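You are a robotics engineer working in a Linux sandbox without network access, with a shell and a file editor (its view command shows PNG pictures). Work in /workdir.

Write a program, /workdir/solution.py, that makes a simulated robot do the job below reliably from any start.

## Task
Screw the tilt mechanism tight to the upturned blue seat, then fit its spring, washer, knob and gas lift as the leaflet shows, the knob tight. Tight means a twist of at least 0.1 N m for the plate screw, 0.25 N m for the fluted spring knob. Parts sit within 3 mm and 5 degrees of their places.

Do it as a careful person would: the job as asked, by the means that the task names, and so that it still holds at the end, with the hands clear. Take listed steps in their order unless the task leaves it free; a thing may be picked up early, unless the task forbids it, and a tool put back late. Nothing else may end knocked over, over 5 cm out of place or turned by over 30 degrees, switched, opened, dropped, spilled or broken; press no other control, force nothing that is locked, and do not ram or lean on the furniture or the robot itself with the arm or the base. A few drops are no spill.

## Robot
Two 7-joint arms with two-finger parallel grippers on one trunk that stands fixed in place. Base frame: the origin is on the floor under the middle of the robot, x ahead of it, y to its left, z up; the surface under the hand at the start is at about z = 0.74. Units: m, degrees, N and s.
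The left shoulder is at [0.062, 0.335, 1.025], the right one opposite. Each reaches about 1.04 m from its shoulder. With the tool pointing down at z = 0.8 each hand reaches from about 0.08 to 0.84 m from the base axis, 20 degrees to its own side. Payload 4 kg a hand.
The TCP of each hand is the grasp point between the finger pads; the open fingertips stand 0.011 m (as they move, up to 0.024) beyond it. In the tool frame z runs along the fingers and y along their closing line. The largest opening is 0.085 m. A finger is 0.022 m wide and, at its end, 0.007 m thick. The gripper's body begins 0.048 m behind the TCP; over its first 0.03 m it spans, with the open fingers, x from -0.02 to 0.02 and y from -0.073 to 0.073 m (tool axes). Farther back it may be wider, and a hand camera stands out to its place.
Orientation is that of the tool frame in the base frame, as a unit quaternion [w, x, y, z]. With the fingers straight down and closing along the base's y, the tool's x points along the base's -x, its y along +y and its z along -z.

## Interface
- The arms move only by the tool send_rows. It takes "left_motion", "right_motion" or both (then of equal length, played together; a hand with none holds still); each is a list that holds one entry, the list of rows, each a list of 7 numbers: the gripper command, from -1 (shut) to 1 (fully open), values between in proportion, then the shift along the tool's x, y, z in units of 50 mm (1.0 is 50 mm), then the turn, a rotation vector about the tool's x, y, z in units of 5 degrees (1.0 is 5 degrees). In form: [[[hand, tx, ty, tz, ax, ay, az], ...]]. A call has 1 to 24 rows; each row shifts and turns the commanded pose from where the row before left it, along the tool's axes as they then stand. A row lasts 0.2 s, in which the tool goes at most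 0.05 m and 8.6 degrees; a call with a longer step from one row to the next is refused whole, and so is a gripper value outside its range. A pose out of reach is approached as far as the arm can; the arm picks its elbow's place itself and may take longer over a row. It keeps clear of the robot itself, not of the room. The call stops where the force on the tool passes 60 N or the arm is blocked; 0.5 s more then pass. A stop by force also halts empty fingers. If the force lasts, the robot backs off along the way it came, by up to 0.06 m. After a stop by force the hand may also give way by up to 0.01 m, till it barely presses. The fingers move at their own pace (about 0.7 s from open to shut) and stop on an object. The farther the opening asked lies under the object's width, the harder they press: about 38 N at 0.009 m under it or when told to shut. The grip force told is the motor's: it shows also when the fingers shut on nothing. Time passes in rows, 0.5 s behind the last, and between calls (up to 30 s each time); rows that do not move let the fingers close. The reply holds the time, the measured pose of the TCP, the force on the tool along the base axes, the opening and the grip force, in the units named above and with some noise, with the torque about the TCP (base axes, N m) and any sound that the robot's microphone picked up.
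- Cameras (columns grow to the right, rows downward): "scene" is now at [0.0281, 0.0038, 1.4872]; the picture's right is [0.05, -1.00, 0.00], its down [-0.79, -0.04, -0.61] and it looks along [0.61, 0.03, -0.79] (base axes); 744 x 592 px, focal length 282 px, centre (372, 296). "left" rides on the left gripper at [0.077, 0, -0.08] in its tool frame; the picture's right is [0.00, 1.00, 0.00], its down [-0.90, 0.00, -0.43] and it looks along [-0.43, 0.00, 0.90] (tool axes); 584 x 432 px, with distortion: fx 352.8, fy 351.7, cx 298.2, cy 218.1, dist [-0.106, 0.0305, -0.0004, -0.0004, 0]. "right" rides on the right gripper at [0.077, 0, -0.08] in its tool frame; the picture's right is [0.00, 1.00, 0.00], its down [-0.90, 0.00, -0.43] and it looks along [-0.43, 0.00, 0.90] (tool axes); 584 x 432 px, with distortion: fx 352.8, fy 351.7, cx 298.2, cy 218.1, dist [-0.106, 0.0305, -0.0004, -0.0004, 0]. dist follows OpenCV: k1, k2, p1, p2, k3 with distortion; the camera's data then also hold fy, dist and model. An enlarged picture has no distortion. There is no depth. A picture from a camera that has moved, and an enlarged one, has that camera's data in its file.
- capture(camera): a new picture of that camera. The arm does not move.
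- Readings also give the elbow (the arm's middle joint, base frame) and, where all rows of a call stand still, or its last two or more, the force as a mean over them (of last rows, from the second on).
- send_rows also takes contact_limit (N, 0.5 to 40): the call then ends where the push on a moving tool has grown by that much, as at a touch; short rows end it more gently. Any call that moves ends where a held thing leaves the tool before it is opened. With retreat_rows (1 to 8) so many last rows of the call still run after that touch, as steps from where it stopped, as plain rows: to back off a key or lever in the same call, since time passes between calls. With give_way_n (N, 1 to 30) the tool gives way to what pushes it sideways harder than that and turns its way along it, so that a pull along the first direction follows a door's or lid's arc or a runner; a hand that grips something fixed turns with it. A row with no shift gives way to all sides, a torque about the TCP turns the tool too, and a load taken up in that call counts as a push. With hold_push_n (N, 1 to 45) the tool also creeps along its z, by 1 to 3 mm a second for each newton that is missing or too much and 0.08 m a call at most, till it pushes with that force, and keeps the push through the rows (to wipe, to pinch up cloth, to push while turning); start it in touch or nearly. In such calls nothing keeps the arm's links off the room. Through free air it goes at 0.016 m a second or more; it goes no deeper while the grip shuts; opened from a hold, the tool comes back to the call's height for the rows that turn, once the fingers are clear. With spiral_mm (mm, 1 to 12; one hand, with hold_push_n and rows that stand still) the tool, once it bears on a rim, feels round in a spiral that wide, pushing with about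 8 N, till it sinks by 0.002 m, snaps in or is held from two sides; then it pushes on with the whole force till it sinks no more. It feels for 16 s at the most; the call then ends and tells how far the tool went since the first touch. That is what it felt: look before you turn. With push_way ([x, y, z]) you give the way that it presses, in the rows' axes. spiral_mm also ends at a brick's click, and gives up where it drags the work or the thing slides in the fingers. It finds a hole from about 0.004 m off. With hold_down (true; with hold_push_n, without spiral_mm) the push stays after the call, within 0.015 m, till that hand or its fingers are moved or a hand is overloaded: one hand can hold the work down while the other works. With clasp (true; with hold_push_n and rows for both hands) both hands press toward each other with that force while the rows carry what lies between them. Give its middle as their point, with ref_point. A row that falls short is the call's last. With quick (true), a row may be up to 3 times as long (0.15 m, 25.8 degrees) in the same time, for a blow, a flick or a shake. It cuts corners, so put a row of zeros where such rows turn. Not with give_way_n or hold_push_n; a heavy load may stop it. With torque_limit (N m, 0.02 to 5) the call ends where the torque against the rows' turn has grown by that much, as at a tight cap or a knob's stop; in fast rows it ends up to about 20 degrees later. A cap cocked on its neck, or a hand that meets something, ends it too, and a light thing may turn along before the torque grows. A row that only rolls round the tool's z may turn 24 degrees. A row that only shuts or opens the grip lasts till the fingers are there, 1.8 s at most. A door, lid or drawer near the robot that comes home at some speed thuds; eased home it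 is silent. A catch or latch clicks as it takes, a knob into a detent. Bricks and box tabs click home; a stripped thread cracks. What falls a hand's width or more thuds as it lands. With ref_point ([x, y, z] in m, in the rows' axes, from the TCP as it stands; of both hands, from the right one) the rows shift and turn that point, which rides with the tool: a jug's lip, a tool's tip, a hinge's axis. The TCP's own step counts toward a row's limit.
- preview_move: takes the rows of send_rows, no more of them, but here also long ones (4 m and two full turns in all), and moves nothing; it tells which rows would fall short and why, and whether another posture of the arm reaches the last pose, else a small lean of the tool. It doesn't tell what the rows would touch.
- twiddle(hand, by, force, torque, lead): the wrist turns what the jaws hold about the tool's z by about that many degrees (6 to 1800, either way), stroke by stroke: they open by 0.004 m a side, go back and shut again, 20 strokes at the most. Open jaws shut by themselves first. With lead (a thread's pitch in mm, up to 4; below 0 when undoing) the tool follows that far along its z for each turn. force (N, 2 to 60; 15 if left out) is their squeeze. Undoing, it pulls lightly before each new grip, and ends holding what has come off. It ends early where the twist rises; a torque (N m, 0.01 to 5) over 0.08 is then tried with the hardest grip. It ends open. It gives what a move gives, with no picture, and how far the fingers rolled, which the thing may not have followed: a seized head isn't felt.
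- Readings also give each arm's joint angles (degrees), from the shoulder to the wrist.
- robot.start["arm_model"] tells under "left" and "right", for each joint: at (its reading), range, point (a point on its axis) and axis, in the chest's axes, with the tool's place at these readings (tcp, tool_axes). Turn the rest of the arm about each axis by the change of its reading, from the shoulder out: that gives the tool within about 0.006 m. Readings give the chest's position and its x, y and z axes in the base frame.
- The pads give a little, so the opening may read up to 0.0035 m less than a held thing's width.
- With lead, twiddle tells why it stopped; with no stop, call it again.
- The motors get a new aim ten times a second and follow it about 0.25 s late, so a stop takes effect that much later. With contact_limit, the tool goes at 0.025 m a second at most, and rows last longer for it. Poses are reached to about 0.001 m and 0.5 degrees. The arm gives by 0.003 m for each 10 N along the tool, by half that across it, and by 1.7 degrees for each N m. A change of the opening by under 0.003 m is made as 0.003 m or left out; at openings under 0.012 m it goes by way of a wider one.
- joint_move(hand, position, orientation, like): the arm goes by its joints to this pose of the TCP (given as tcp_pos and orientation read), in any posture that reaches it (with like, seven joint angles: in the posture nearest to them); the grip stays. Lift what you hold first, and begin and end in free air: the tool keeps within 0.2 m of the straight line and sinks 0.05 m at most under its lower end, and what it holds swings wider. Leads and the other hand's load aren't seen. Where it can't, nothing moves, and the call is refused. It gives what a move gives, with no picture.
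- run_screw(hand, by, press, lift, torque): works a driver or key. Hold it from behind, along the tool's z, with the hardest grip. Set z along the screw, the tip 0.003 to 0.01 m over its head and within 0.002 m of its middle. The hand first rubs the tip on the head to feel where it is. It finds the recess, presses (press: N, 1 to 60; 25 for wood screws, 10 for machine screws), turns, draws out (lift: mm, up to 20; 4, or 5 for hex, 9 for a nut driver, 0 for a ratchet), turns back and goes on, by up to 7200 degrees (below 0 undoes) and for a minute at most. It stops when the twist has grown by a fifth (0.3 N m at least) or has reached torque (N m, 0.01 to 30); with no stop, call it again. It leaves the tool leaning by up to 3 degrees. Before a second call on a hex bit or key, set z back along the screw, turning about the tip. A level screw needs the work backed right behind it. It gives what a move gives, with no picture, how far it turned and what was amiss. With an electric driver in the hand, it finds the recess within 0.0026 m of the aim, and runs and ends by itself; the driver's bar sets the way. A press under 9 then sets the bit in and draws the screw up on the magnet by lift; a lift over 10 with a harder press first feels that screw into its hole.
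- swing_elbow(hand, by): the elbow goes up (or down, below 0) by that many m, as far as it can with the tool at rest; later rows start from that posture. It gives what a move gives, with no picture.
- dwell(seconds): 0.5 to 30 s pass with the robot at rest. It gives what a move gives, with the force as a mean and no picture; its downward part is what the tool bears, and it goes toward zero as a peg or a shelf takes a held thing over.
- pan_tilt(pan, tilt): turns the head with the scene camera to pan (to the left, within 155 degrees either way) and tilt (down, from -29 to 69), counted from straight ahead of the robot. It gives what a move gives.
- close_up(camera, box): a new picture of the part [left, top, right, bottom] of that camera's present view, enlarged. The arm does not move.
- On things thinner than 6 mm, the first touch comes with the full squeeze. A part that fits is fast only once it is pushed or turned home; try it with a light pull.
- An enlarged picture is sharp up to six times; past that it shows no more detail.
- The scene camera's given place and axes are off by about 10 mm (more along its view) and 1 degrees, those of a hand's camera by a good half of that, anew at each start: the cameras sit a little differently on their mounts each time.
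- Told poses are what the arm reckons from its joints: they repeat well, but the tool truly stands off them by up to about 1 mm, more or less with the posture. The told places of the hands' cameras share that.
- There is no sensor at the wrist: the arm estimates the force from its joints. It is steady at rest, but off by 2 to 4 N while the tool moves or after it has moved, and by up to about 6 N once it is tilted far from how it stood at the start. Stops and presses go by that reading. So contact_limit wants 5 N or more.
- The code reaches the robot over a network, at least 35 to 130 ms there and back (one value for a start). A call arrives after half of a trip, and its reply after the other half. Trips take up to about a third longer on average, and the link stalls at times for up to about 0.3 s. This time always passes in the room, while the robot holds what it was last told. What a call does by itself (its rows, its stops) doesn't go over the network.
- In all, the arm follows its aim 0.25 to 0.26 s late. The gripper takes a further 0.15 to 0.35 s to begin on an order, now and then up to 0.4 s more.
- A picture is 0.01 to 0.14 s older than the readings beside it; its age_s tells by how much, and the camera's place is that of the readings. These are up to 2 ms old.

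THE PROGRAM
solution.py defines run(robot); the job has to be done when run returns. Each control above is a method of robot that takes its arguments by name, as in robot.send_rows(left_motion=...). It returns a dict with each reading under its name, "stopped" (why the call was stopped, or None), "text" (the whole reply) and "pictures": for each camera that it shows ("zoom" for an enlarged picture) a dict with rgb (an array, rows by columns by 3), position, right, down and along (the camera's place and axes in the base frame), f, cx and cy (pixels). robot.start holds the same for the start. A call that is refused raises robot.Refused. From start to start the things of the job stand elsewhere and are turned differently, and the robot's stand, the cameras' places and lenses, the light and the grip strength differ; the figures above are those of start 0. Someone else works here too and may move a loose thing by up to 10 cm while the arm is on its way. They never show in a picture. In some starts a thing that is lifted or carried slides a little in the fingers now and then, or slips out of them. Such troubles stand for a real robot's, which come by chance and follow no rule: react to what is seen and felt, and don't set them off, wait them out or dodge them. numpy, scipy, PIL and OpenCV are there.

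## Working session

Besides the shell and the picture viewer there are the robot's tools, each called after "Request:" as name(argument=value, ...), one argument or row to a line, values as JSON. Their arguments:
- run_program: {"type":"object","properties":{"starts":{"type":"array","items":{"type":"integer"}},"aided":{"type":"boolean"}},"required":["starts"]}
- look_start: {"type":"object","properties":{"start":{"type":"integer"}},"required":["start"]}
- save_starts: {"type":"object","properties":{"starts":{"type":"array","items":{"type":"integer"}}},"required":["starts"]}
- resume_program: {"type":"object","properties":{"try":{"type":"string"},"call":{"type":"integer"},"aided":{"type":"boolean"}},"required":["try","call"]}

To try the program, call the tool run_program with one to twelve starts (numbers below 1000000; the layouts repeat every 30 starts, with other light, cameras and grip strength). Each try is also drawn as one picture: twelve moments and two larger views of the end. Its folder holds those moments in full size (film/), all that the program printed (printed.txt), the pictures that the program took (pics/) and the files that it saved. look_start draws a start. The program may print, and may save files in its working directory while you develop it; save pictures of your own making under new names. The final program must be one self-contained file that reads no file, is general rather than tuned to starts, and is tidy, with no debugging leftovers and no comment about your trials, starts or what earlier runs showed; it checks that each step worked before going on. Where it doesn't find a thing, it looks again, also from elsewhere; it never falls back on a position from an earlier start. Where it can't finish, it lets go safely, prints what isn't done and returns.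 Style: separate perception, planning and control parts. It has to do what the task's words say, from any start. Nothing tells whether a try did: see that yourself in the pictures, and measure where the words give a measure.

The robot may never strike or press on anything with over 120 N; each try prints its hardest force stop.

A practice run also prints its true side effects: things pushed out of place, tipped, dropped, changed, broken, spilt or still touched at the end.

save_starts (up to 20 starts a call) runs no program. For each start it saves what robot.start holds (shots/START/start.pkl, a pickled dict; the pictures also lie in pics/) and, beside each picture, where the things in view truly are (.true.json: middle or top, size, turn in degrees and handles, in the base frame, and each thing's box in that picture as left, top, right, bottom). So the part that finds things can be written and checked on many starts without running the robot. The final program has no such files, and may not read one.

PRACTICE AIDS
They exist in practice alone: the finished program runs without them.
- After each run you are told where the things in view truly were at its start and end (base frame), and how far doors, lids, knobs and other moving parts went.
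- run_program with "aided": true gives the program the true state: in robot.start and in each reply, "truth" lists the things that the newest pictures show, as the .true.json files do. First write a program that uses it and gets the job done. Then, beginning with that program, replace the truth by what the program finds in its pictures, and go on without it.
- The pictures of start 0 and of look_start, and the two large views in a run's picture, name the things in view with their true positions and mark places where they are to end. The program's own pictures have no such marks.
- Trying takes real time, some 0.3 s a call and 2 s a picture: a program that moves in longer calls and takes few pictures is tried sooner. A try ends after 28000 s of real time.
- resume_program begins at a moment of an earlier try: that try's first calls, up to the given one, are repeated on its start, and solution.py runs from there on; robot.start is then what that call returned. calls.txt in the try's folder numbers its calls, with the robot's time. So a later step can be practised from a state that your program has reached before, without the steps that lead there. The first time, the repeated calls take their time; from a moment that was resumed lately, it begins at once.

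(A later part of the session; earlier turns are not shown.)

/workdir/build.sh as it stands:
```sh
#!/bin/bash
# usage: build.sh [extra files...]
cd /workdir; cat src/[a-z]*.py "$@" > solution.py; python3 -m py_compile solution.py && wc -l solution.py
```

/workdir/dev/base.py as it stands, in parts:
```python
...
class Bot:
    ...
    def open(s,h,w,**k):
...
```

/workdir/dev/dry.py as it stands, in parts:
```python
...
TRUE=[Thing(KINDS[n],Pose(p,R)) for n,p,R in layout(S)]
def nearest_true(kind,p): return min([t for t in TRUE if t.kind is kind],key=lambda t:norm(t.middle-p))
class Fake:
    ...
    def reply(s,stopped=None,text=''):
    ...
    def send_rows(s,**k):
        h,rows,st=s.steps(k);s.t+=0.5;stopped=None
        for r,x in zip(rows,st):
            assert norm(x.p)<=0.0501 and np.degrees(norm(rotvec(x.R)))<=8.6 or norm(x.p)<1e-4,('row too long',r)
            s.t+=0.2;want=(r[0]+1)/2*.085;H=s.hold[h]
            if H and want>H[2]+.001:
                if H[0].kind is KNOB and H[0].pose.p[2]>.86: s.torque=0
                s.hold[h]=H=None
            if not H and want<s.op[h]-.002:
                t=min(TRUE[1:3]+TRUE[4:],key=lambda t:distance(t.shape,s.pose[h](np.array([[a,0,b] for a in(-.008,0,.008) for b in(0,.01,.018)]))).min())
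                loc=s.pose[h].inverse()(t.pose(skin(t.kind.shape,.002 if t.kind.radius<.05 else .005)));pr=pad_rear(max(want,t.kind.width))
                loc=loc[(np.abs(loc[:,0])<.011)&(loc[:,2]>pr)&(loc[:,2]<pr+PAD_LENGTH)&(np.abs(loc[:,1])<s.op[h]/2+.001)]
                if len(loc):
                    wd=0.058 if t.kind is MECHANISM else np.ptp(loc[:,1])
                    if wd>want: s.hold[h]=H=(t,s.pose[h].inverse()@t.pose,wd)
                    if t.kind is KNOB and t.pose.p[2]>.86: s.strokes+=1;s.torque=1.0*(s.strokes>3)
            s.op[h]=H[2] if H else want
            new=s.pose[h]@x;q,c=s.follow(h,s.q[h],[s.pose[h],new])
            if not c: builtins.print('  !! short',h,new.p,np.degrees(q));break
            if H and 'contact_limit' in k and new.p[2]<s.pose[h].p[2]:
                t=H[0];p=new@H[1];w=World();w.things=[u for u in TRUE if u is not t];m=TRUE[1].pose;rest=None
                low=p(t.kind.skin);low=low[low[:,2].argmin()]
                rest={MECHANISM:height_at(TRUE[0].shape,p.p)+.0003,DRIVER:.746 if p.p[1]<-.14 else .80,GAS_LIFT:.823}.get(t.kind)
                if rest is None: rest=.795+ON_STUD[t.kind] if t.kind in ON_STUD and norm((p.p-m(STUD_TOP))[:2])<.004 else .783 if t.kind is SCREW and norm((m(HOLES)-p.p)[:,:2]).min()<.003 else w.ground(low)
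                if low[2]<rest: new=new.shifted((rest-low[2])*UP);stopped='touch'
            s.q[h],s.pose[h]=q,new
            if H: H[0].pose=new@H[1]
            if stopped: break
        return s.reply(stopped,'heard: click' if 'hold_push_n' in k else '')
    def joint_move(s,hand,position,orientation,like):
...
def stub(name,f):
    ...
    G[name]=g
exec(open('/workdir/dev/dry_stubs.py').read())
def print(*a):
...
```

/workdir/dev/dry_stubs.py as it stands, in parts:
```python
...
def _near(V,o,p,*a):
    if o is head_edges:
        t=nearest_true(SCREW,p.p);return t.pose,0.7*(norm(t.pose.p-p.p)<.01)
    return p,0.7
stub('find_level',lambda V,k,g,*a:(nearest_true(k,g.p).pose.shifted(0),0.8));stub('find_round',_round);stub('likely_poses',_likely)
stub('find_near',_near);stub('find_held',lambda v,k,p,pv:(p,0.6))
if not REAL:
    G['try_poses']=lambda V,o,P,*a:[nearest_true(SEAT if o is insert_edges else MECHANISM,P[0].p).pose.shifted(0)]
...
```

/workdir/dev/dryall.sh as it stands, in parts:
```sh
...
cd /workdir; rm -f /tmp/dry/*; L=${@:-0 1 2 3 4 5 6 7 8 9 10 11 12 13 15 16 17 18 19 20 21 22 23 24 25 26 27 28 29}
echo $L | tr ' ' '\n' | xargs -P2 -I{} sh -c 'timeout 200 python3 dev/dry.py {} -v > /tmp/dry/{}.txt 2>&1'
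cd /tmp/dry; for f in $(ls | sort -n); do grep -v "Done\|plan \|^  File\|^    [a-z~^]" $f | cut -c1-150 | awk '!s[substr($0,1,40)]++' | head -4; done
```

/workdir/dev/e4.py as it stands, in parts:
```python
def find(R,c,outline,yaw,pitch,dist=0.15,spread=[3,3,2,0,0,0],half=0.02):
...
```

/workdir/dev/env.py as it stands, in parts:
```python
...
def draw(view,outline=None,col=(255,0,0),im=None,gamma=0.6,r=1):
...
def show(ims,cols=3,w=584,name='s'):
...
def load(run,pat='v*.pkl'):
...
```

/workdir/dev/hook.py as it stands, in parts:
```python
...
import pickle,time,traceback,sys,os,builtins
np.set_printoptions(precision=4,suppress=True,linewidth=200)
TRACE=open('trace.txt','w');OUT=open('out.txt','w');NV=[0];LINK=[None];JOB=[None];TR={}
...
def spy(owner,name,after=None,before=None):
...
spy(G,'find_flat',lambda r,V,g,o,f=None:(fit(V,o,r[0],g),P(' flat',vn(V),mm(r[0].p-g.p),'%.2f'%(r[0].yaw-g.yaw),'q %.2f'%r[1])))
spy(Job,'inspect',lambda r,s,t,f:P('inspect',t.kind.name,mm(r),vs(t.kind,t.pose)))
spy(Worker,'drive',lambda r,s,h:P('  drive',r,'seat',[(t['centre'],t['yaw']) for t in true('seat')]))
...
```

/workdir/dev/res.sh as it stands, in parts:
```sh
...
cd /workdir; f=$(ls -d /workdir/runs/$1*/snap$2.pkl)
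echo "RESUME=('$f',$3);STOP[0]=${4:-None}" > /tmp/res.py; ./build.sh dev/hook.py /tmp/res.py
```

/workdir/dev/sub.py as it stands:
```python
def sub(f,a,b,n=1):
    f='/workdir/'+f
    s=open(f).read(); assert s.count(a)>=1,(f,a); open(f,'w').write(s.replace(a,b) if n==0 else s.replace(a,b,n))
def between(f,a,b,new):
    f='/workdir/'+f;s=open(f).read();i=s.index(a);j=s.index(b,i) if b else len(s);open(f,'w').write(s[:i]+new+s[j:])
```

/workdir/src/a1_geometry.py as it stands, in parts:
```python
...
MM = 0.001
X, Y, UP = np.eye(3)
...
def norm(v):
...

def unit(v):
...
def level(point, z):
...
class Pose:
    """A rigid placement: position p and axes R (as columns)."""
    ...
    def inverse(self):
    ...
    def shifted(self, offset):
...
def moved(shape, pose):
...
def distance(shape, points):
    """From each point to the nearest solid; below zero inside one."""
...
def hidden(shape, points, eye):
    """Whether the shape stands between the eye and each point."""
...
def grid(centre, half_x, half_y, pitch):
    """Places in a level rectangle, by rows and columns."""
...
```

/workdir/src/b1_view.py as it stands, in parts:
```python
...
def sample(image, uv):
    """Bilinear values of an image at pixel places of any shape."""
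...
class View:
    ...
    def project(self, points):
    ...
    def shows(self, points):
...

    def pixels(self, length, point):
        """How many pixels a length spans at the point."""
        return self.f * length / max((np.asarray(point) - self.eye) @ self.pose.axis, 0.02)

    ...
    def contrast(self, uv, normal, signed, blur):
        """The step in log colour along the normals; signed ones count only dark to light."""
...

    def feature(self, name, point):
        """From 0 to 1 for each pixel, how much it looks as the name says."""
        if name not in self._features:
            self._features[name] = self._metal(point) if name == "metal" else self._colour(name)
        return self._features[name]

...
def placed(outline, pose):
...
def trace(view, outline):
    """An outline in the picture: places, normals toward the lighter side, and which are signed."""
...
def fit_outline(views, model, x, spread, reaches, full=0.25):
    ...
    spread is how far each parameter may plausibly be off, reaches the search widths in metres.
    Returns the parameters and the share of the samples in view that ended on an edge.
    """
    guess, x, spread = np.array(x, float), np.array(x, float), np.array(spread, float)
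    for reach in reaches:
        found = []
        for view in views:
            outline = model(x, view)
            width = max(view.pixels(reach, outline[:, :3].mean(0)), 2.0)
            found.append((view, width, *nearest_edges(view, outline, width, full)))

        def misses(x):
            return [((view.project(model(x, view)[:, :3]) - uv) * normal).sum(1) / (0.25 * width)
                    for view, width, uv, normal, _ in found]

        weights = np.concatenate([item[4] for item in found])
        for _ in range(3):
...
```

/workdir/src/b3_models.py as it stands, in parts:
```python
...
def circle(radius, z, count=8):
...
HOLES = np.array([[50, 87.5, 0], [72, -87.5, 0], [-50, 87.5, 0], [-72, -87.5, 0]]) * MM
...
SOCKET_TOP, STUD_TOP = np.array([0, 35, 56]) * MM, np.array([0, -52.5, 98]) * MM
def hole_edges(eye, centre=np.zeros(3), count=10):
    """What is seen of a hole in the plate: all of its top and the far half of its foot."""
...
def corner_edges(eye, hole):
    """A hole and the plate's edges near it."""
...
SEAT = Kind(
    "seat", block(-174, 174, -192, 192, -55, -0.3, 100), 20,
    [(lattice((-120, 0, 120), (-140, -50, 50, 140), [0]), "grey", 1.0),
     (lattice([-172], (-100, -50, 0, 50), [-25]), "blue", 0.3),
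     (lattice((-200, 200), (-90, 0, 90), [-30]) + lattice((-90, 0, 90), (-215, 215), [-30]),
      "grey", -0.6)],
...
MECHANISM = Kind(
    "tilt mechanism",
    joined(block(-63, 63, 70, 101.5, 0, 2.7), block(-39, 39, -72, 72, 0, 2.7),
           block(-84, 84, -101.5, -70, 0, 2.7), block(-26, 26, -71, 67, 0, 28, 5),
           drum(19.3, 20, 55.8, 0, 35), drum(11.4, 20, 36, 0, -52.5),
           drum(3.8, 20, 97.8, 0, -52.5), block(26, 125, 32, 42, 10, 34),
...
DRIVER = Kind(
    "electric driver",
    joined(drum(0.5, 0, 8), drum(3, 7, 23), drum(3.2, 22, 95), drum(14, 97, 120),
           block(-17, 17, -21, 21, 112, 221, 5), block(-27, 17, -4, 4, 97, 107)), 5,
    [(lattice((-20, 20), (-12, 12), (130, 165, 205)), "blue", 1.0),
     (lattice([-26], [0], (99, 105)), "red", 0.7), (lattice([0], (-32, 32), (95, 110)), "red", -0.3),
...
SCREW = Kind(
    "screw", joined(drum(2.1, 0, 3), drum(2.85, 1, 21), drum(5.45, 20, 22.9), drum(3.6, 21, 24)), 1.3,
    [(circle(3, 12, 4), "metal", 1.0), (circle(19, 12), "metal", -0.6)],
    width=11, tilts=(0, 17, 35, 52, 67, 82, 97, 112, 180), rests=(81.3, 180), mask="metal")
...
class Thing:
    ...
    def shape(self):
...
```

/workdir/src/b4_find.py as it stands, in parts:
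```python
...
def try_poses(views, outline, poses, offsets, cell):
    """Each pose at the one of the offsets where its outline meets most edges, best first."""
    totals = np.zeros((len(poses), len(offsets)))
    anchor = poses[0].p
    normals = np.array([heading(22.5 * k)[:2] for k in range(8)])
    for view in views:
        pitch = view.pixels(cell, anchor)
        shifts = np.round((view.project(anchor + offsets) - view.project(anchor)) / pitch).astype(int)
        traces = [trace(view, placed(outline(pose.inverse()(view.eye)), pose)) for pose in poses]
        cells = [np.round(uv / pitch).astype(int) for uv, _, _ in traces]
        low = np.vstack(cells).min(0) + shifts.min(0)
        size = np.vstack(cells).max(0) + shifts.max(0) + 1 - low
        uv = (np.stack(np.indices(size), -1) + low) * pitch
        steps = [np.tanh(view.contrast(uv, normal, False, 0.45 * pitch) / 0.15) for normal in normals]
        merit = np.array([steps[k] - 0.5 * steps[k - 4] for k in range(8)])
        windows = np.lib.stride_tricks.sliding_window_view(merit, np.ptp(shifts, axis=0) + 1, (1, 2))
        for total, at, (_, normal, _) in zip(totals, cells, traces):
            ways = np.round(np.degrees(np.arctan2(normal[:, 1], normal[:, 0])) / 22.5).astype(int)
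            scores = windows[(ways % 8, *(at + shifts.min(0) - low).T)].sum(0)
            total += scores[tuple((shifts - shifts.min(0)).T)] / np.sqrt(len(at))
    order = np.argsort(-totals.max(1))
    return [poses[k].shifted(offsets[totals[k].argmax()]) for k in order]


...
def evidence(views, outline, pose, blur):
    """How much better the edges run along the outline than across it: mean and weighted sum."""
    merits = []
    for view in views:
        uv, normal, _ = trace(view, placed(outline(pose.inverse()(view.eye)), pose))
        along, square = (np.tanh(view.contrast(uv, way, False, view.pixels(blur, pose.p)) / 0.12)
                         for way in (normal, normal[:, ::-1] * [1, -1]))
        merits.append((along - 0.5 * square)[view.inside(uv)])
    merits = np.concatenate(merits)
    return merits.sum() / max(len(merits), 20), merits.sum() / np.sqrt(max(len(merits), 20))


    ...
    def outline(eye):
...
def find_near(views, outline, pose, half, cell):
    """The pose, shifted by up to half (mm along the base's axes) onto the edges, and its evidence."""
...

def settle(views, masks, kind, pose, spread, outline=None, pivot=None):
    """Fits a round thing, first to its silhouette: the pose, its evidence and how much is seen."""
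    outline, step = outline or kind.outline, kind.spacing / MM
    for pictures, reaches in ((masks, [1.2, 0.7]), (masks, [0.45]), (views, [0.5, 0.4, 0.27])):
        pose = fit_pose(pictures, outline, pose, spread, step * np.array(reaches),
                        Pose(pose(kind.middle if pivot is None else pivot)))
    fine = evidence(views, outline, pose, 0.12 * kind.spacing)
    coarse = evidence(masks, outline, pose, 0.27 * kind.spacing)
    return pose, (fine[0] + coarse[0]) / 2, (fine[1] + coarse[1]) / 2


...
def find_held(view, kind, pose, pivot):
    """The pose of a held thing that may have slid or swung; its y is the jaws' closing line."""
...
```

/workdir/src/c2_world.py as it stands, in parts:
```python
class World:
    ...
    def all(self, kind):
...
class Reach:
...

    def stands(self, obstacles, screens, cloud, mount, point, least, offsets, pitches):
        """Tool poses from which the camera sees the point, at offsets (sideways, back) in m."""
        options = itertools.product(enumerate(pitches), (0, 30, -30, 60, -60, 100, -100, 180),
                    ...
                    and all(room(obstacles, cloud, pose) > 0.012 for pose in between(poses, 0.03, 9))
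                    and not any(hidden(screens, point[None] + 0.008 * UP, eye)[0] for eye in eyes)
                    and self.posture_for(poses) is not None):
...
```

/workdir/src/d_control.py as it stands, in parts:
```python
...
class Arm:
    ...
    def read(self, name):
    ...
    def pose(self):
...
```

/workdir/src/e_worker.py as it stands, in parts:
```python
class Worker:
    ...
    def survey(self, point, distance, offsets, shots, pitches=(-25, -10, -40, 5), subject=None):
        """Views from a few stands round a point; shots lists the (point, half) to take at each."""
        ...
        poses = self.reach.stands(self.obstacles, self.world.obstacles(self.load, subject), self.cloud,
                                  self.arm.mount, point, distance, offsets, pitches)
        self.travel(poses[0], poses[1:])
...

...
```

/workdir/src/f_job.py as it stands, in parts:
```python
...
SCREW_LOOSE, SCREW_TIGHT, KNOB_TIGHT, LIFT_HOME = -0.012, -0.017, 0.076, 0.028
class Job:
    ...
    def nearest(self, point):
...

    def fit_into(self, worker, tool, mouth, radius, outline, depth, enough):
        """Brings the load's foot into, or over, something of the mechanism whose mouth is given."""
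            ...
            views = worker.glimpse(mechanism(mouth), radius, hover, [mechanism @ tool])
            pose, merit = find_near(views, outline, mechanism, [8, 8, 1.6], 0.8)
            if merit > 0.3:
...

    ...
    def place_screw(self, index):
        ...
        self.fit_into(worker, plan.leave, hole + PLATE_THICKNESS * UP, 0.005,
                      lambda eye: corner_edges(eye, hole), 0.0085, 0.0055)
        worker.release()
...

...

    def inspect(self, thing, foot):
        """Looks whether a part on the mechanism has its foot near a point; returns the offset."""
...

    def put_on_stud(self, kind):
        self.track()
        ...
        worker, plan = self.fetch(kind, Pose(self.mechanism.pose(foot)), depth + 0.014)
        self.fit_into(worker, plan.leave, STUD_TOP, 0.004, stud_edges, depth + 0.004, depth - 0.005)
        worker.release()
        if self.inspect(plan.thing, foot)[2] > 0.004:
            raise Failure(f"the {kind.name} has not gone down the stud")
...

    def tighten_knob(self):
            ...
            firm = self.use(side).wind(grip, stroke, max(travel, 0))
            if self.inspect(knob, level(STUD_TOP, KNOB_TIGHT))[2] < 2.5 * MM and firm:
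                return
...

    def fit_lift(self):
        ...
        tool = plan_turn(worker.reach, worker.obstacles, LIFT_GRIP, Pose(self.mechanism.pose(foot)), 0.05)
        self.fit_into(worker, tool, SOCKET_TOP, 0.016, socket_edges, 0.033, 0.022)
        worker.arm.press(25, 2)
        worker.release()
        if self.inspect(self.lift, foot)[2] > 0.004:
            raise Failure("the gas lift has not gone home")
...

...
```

```bash
cd /workdir && cat > /tmp/ed.py <<'E'
exec(open('/workdir/dev/sub.py').read())
f='src/b4_find.py'
sub(f,'''    anchor = poses[0].p
''','')
sub(f,'''        pitch = view.pixels(cell, anchor)
''','''        outlines = [placed(outline(pose.inverse()(view.eye)), pose) for pose in poses]
        anchor = view.middle_of(outlines[0][:, :3])
        pitch = view.pixels(cell, anchor)
''')
sub(f,'''        traces = [trace(view, placed(outline(pose.inverse()(view.eye)), pose)) for pose in poses]
        cells = [np.round(uv / pitch).astype(int) for uv, _, _ in traces]
''','''        traces = [trace(view, lines) for lines in outlines]
        cells = [np.round(uv.clip(-view.size, 2 * view.size) / pitch).astype(int) for uv, _, _ in traces]
''')
sub(f,'''        uv, normal, _ = trace(view, placed(outline(pose.inverse()(view.eye)), pose))
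        along, square = (np.tanh(view.contrast(uv, way, False, view.pixels(blur, pose.p)) / 0.12)
''','''        lines = placed(outline(pose.inverse()(view.eye)), pose)
        uv, normal, _ = trace(view, lines)
        width = view.pixels(blur, view.middle_of(lines[:, :3]))
        along, square = (np.tanh(view.contrast(uv, way, False, width) / 0.12)
''')
f='src/b1_view.py'
sub(f,'''    def pixels(self''','''    def middle_of(self, points):
        """The middle of those of the points that are in view, or else of all."""
        shown = self.shows(points)
        return points[shown | ~shown.any()].mean(0)

    def pixels(self''')
sub(f,'view.pixels(reach, outline[:, :3].mean(0))','view.pixels(reach, view.middle_of(outline[:, :3]))')
f='dev/dry_stubs.py'
sub(f,"lambda V,k,g,*a:(nearest_true(k,g.p)","lambda V,k,g,*a,**kw:(nearest_true(k,g.p)")
between(f,'if not REAL:','_tr=','''stub('find_flat',lambda V,g,o,*a:(nearest_true(SEAT if o is insert_edges else MECHANISM,g.p).pose.shifted(0),0.8))
''')
sub(f,"t=nearest_true(SCREW,p.p);return t.pose,","t=nearest_true(SCREW,p.p);return Pose(level(t.pose.p,.778 if getattr(t,'tight',0) else .783)),")
f='dev/dry.py'
sub(f,"        return s.reply(stopped,'heard","""        if 'hold_push_n' in k and H and H[0].kind is DRIVER: nearest_true(SCREW,H[0].pose.p).tight=1
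        if 'torque_limit' in k and s.torque: stopped='torque'
        return s.reply(stopped,'heard""")
sub(f,"            s.t+=0.2;want","            if 'torque_limit' in k and s.torque: break\n            s.t+=0.2;want")
sub(f,".746 if p.p[1]<-.14 else .80",".746 if p.p[1]<TRUE[0].pose.p[1]-.2 else .80")
E
python3 /tmp/ed.py && cat dev/dryall.sh; cat > /tmp/t.py <<'E'
exec(open('/workdir/dev/env.py').read())
F=pickle.load(open('runs/031_start22/fits.pkl','rb'))
for a,i in ((2,3),(8,0),(31,1),(41,2),(44,2)):
    V=[load('031','v%03d.pkl'%k)[0] for k in (a,a+1)]
    g=Pose(*[f for f in F if f[0]==a][-1][2])
    for o in (lambda e:hole_edges(e,HOLES[i]),lambda e:corner_edges(e,HOLES[i])):
        t=time.time();p,q=find_near(V,o,g,[8,8,1.6],.8);print(a,(p.p-g.p)*1000,round(q,2),round(time.time()-t,2))
v=load('031','v046.pkl')[0];f=[f for f in F if f[0]==46][-1];g=Pose(*f[2])
t=time.time();p,q=find_held(v,SCREW,g,np.array([0,0,.0216]));print(p.tilt,q,(p.p-g.p)*1000,time.time()-t)
E
python3 /tmp/t.py; (timeout 250 python3 dev/dry.py 22 -r &  timeout 250 python3 dev/dry.py 2 -v; wait)
```

```text
#!/bin/bash
cd /workdir; rm -f /tmp/dry/*; L=${@:-0 1 2 3 4 5 6 7 8 9 10 11 12 13 15 16 17 18 19 20 21 22 23 24 25 26 27 28 29}
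echo $L | tr ' ' '\n' | xargs -P2 -I{} sh -c 'timeout 200 python3 dev/dry.py {} -v > /tmp/dry/{}.txt 2>&1'
cd /tmp/dry; for f in $(ls | sort -n); do grep -v "Done\|plan \|^  File\|^    [a-z~^]" $f | cut -c1-150 | awk '!s[substr($0,1,40)]++' | head -4; done
2 [0.8965 0.1155 0.8464] 0.66 0.05
2 [0.8974 0.2023 0.7673] 0.74 0.02
8 [ 0.4657 -1.0063 -0.8218] 0.65 0.04
8 [-0.164   1.0064  1.1489] 0.61 0.03
31 [ 0.8374 -0.0051  0.0055] 0.62 0.04
31 [ 0.7802  0.1677 -0.0418] 0.64 0.02
41 [-1.6607  4.9171  0.7195] 0.63 0.04
41 [-2.7708  5.3495  1.3014] 0.69 0.02
44 [ 3.4611 -0.3925  0.4994] 0.64 0.04
44 [ 2.245  -0.1409  1.1194] 0.65 0.02
11.50810227444175 0.49591497101402865 [-0.614  -2.5642  1.5049] 0.25047755241394043
2 Done: finding the parts. [t=55 n=46 cpu=1]
2 Done: putting the mechanism on the seat. [t=97 n=89 cpu=2]
2 Done: finding the small parts. [t=137 n=159 cpu=3]
2   plan right screw 0 True 0.2 w 11 [t=137 n=159 cpu=4]
2   plan right screw 82 True 3.8 w 11 [t=171 n=195 cpu=5]
2   plan right screw 82 True 3.0 w 11 [t=224 n=238 cpu=7]
2   plan right screw 81 False 3.1 w 11 [t=270 n=281 cpu=8]
2   plan right screw 81 True 2.9 w 11 [t=307 n=315 cpu=9]
2 Done: screwing the mechanism tight. [t=453 n=467 cpu=11]
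2   plan right spring 0 True 0.4 w 35 [t=453 n=467 cpu=11]
2 Mishap: there is no place to look from. [t=493 n=501 cpu=12]
2 Mishap: no spring was found. [t=674 n=772 cpu=16]
2 Mishap: no spring was found. [t=813 n=974 cpu=19]
2 Mishap: no spring was found. [t=945 n=1173 cpu=22]
2 Mishap: no spring was found. [t=1090 n=1378 cpu=26]
2 Gave up: no spring was found. Not done: fitting the spring; fitting the washer; fitting the knob; tightening the knob; fitting the gas lift. [t=1090 n=1378 cpu=26]
2 END pics 535 joint moves 9 [t=1092 n=1380 cpu=26]
22 Mishap: there is no place to look from. [t=493 n=496 cpu=29]
22 Mishap: no spring was found. [t=673 n=767 cpu=39]
22 Mishap: no spring was found. [t=808 n=969 cpu=46]
22 Mishap: no spring was found. [t=943 n=1171 cpu=54]
22 Mishap: no spring was found. [t=1084 n=1376 cpu=61]
22 Gave up: no spring was found. Not done: fitting the spring; fitting the washer; fitting the knob; tightening the knob; fitting the gas lift. [t=1084 n=1376 cpu=61]
22 END pics 531 joint moves 7 [t=1087 n=1378 cpu=61]
```

```bash
cd /workdir && cat > /tmp/t.py <<'E'
exec(open('/workdir/dev/env.py').read())
F=pickle.load(open('runs/031_start22/fits.pkl','rb'));ims=[]
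for a,i in ((8,0),(41,2),(31,1)):
    V=[load('031','v%03d.pkl'%k)[0] for k in (a,a+1)]
    g=Pose(*[f for f in F if f[0]==a][-1][2])
    I=[cv2.resize(draw(v),None,fx=2,fy=2,interpolation=cv2.INTER_CUBIC) for v in V]
    for o,c in ((lambda e:hole_edges(e,HOLES[i]),(255,0,0)),(lambda e:corner_edges(e,HOLES[i]),(0,255,0))):
        p,q=find_near(V,o,g,[8,8,1.6],.8)
        for v,im in zip(V,I):
            for u in v.project(placed(o(p.inverse()(v.eye)),p)[:,:3]): cv2.circle(im,tuple(int(x) for x in (u*2+.5)*8),10,c,-1,cv2.LINE_AA,3)
    for v,im in zip(V,I):
        u=(v.project(p(HOLES[i]))*2).astype(int);x=np.clip(u[0]-300,0,im.shape[1]-600);y=np.clip(u[1]-200,0,im.shape[0]-340);ims.append(im[y:y+340,x:x+600])
show(ims,2,800)
E
python3 /tmp/t.py
```

```text
(no output)
```

View /workdir/pics/s.png

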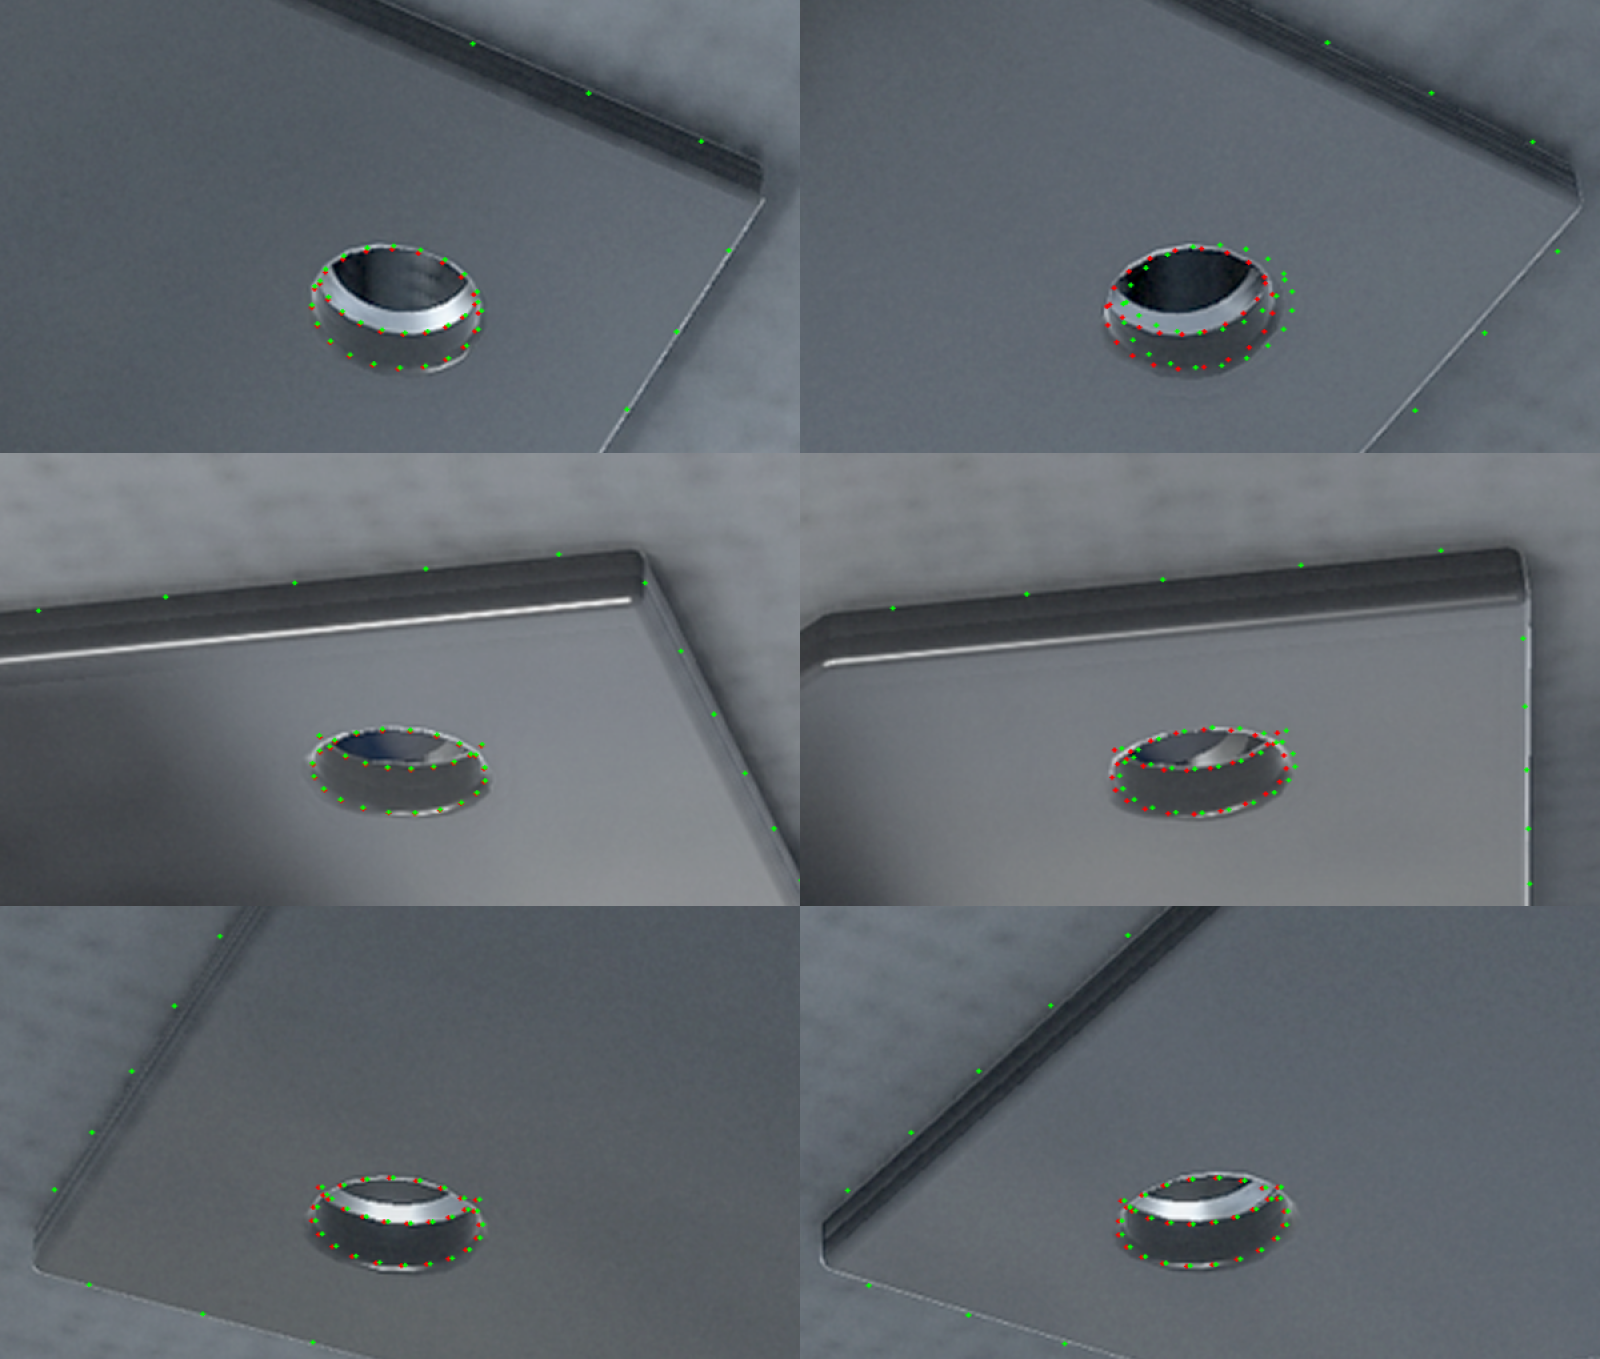

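```bash
cd /workdir && cat > /tmp/t.py <<'E'
exec(open('/workdir/dev/env.py').read())
F=pickle.load(open('runs/031_start22/fits.pkl','rb'));ims=[]
def rise_of(views,points):
    rises=np.arange(-3,3.01,0.1)*MM
    vals=[]
    for v in views:
        w=v.pixels(.3*MM,v.middle_of(points));L=v.tone[...,0]
        d=cv2.GaussianBlur(L,(0,0),w)-cv2.GaussianBlur(L,(0,0),3*w)
        vals.append(sample(np.clip(d,-.02,.02),v.project(points+rises[:,None,None]*UP)))
    a,b=vals
    c=(a*b).sum(1)/np.sqrt((a*a).sum(1)*(b*b).sum(1)+1e-12)
    return rises[c.argmax()],c.max(),c[::5]
for a,i in ((2,3),(8,0),(31,1),(41,2),(44,2)):
    V=[load('031','v%03d.pkl'%k)[0] for k in (a,a+1)]
    g=Pose(*[f for f in F if f[0]==a][-1][2])
    p,q=find_near(V,lambda e:corner_edges(e,HOLES[i]),g,[8,8,1.6],.8);m=Pose(level(p.p,g.p[2]),g.R)
    pts=grid(m(HOLES[i]),.045,.045,.0006).reshape(-1,3)
    pts=pts[distance(moved(MECHANISM.shape,m),pts)>.006]
    for v in V: pts=pts[v.shows(pts)]
    t=time.time();z,c,cc=rise_of(V,pts);print(a,len(pts),'z %.2f c %.2f'%(z*1000,c),cc.round(2),round(time.time()-t,2))
    for o in (lambda e:hole_edges(e,HOLES[i]),lambda e:corner_edges(e,HOLES[i])):
        p,q=find_near(V,o,g.shifted(z*UP),[8,8,0],.8);print('   ',(p.p-g.p)*1000,round(q,2),p(HOLES[i])*1000)
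E
python3 /tmp/t.py
```

```text
2 4534 z 0.80 c 0.70 [0.03 0.11 0.2  0.32 0.43 0.55 0.64 0.69 0.7  0.66 0.58 0.47 0.36] 0.04
    [0.9027 0.1427 0.8   ] 0.66 [576.3324 -54.9642 795.8   ]
    [0.8843 0.1889 0.8   ] 0.74 [576.314 -54.918 795.8  ]
8 5701 z -1.00 c 0.59 [ 0.23  0.36  0.49  0.55  0.59  0.56  0.48  0.36  0.23  0.1  -0.01 -0.09 -0.14] 0.03
    [ 0.5651 -1.1516 -1.    ] 0.64 [697.8008 118.8766 794.    ]
    [ 0.8579 -0.8897 -1.    ] 0.61 [698.0936 119.1385 794.    ]
31 9455 z 0.40 c 0.73 [-0.25 -0.18 -0.07  0.1   0.33  0.54  0.68  0.72  0.65  0.48  0.28  0.1  -0.04] 0.06
    [ 0.2453 -0.3819  0.4   ] 0.61 [719.675  -55.3293 795.4   ]
    [ 0.1014 -0.0624  0.4   ] 0.62 [719.531  -55.0098 795.4   ]
41 5133 z 0.60 c 0.78 [ 0.04 -0.02 -0.02  0.07  0.24  0.48  0.69  0.78  0.71  0.52  0.3   0.14  0.1 ] 0.03
    [-1.4518  4.88    0.6   ] 0.63 [595.7839 124.7974 795.6   ]
    [-1.6326  5.1422  0.6   ] 0.65 [595.6032 125.0596 795.6001]
44 6810 z 0.50 c 0.76 [0.06 0.01 0.02 0.1  0.27 0.49 0.68 0.76 0.68 0.48 0.26 0.1  0.04] 0.04
    [ 3.4627 -0.3675  0.5   ] 0.64 [600.6985 119.5499 795.5   ]
    [ 3.388  -0.3201  0.5   ] 0.68 [600.6238 119.5972 795.5   ]
```

```bash
cd /workdir && cat > /tmp/ed.py <<'E'
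exec(open('/workdir/dev/sub.py').read())
f='src/b4_find.py'
sub(f,'def settle(','''def find_hole(views, mechanism, hole):
    """The plate's pose near one of its holes; the height comes from the weave of the seat."""
    points = grid(mechanism(hole), 0.045, 0.045, 0.7 * MM).reshape(-1, 3)
    points = points[distance(moved(MECHANISM.shape, mechanism), points) > 0.008]
    for view in views:
        points = points[view.shows(points)]
    rises = np.arange(-30, 31) * 0.1 * MM
    if len(views) == 2 and len(points) > 300:
        a, b = (sample(view.texture(view.pixels(0.3 * MM, points.mean(0))),
                       view.project(points + rises[:, None, None] * UP)) for view in views)
        match = (a * b).sum(1) / (norm(a) * norm(b) + 1e-9)
        mechanism = mechanism.shifted(rises[match.argmax()] * UP * (match.max() > 0.25))
    return find_near(views, lambda eye: corner_edges(eye, hole), mechanism, [8, 8, 0], 0.8)


def find_stud(views, mechanism):
    return find_near(views, stud_edges, mechanism, [8, 8, 1.6], 0.8)


def find_socket(views, mechanism):
    return find_near(views, socket_edges, mechanism, [8, 8, 1.6], 0.8)


def settle(''')
sub('src/b1_view.py','''    def feature(self''','''    def texture(self, grain):
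        """The faint variations of brightness on that scale (pixels)."""
        fine, coarse = (cv2.GaussianBlur(self.tone[..., 0], (0, 0), k * grain) for k in (1, 3))
        return np.clip(fine - coarse, -0.02, 0.02)

    def feature(self''')
f='src/f_job.py'
sub(f,'radius, outline, depth, enough):','radius, find, depth, enough):')
sub(f,'find_near(views, outline, mechanism, [8, 8, 1.6], 0.8)','find(views, mechanism)')
sub(f,'lambda eye: corner_edges(eye, hole),','functools.partial(find_hole, hole=hole),')
sub(f,'0.004, stud_edges,','0.004, find_stud,')
sub(f,'0.016, socket_edges,','0.016, find_socket,')
between(f,'    def inspect','    def put_on_stud','''    def proud(self, thing, foot):
        """By how much a part on the mechanism is seen to stand higher than it should."""
        kind, goal = thing.kind, Pose(self.mechanism.pose(foot))
        middle = goal(kind.middle)
        views = self.nearest(middle).survey(middle, 0.15 + 1.5 * kind.radius, [(0.05, 0), (-0.05, 0)],
                                            [(middle, kind.radius + 0.02)], (15, 30, 0, 40, -15), thing)
        pose, merit = find_near(views, kind.outline, goal, [7, 7, 12], 1.2)
        thing.pose, thing.sure = pose if merit > 0.3 else goal, True
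        return thing.pose.p[2] - goal.p[2]

''')
sub(f,'self.inspect(plan.thing, foot)[2]','self.proud(plan.thing, foot)')
sub(f,'self.inspect(knob, level(STUD_TOP, KNOB_TIGHT))[2]','self.proud(knob, level(STUD_TOP, KNOB_TIGHT))')
sub(f,'self.inspect(self.lift, foot)[2]','self.proud(self.lift, foot)')
sub('dev/hook.py',"spy(Job,'inspect'","spy(Job,'proud'")
f='src/c2_world.py'
sub(f,'''                    and not any(hidden(screens, point[None] + 0.008 * UP, eye)[0] for eye in eyes)''','''                    and not any(hidden(screens, point[None] + size * unit(eye - point), eye)[0]
                                for eye in eyes)''')
sub(f,'point, least, offsets, pitches):','point, size, least, offsets, pitches):')
sub('src/e_worker.py','self.arm.mount, point, distance, offsets, pitches)','self.arm.mount, point, 0.025 if subject else 0.01, distance, offsets, pitches)')
E
python3 /tmp/ed.py; (timeout 250 python3 dev/dry.py 22 -r &  timeout 250 python3 dev/dry.py 2 -v; wait)
```

```text
2 Done: finding the parts. [t=55 n=46 cpu=1]
2 Done: putting the mechanism on the seat. [t=97 n=89 cpu=2]
2 Done: finding the small parts. [t=137 n=159 cpu=3]
2   plan right screw 0 True 0.2 w 11 [t=137 n=159 cpu=4]
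2   plan right screw 82 True 3.8 w 11 [t=171 n=195 cpu=5]
2   plan right screw 82 True 3.0 w 11 [t=224 n=238 cpu=6]
2   plan right screw 81 False 3.1 w 11 [t=270 n=281 cpu=8]
2   plan right screw 81 True 2.9 w 11 [t=307 n=315 cpu=9]
2 Done: screwing the mechanism tight. [t=453 n=467 cpu=11]
2   plan right spring 0 True 0.4 w 35 [t=453 n=467 cpu=11]
2 Done: fitting the spring. [t=496 n=507 cpu=12]
2   plan right washer 0 True 0.5 w 40 [t=496 n=507 cpu=12]
2 Done: fitting the washer. [t=526 n=543 cpu=13]
2   plan right knob 0 True 0.3 w 54 [t=526 n=543 cpu=13]
2 Done: fitting the knob. [t=554 n=580 cpu=13]
2 Done: tightening the knob. [t=736 n=687 cpu=15]
2 Done: fitting the gas lift. [t=803 n=738 cpu=16]
2 END pics 124 joint moves 13 [t=809 n=741 cpu=16]
22 END pics 120 joint moves 16 [t=817 n=738 cpu=34]
```

```bash
cd /workdir && sed -i 's/^np.set_printoptions(precision=4,suppress=True,linewidth=200)/&;cv2.setNumThreads(1)/' dev/hook.py && ./build.sh dev/hook.py && df -h /workdir | tail -1 && du -sh runs
```

```text
2454 solution.py
/dev/vda        252G  2.8G   79G   4% /
1.1G	runs
```

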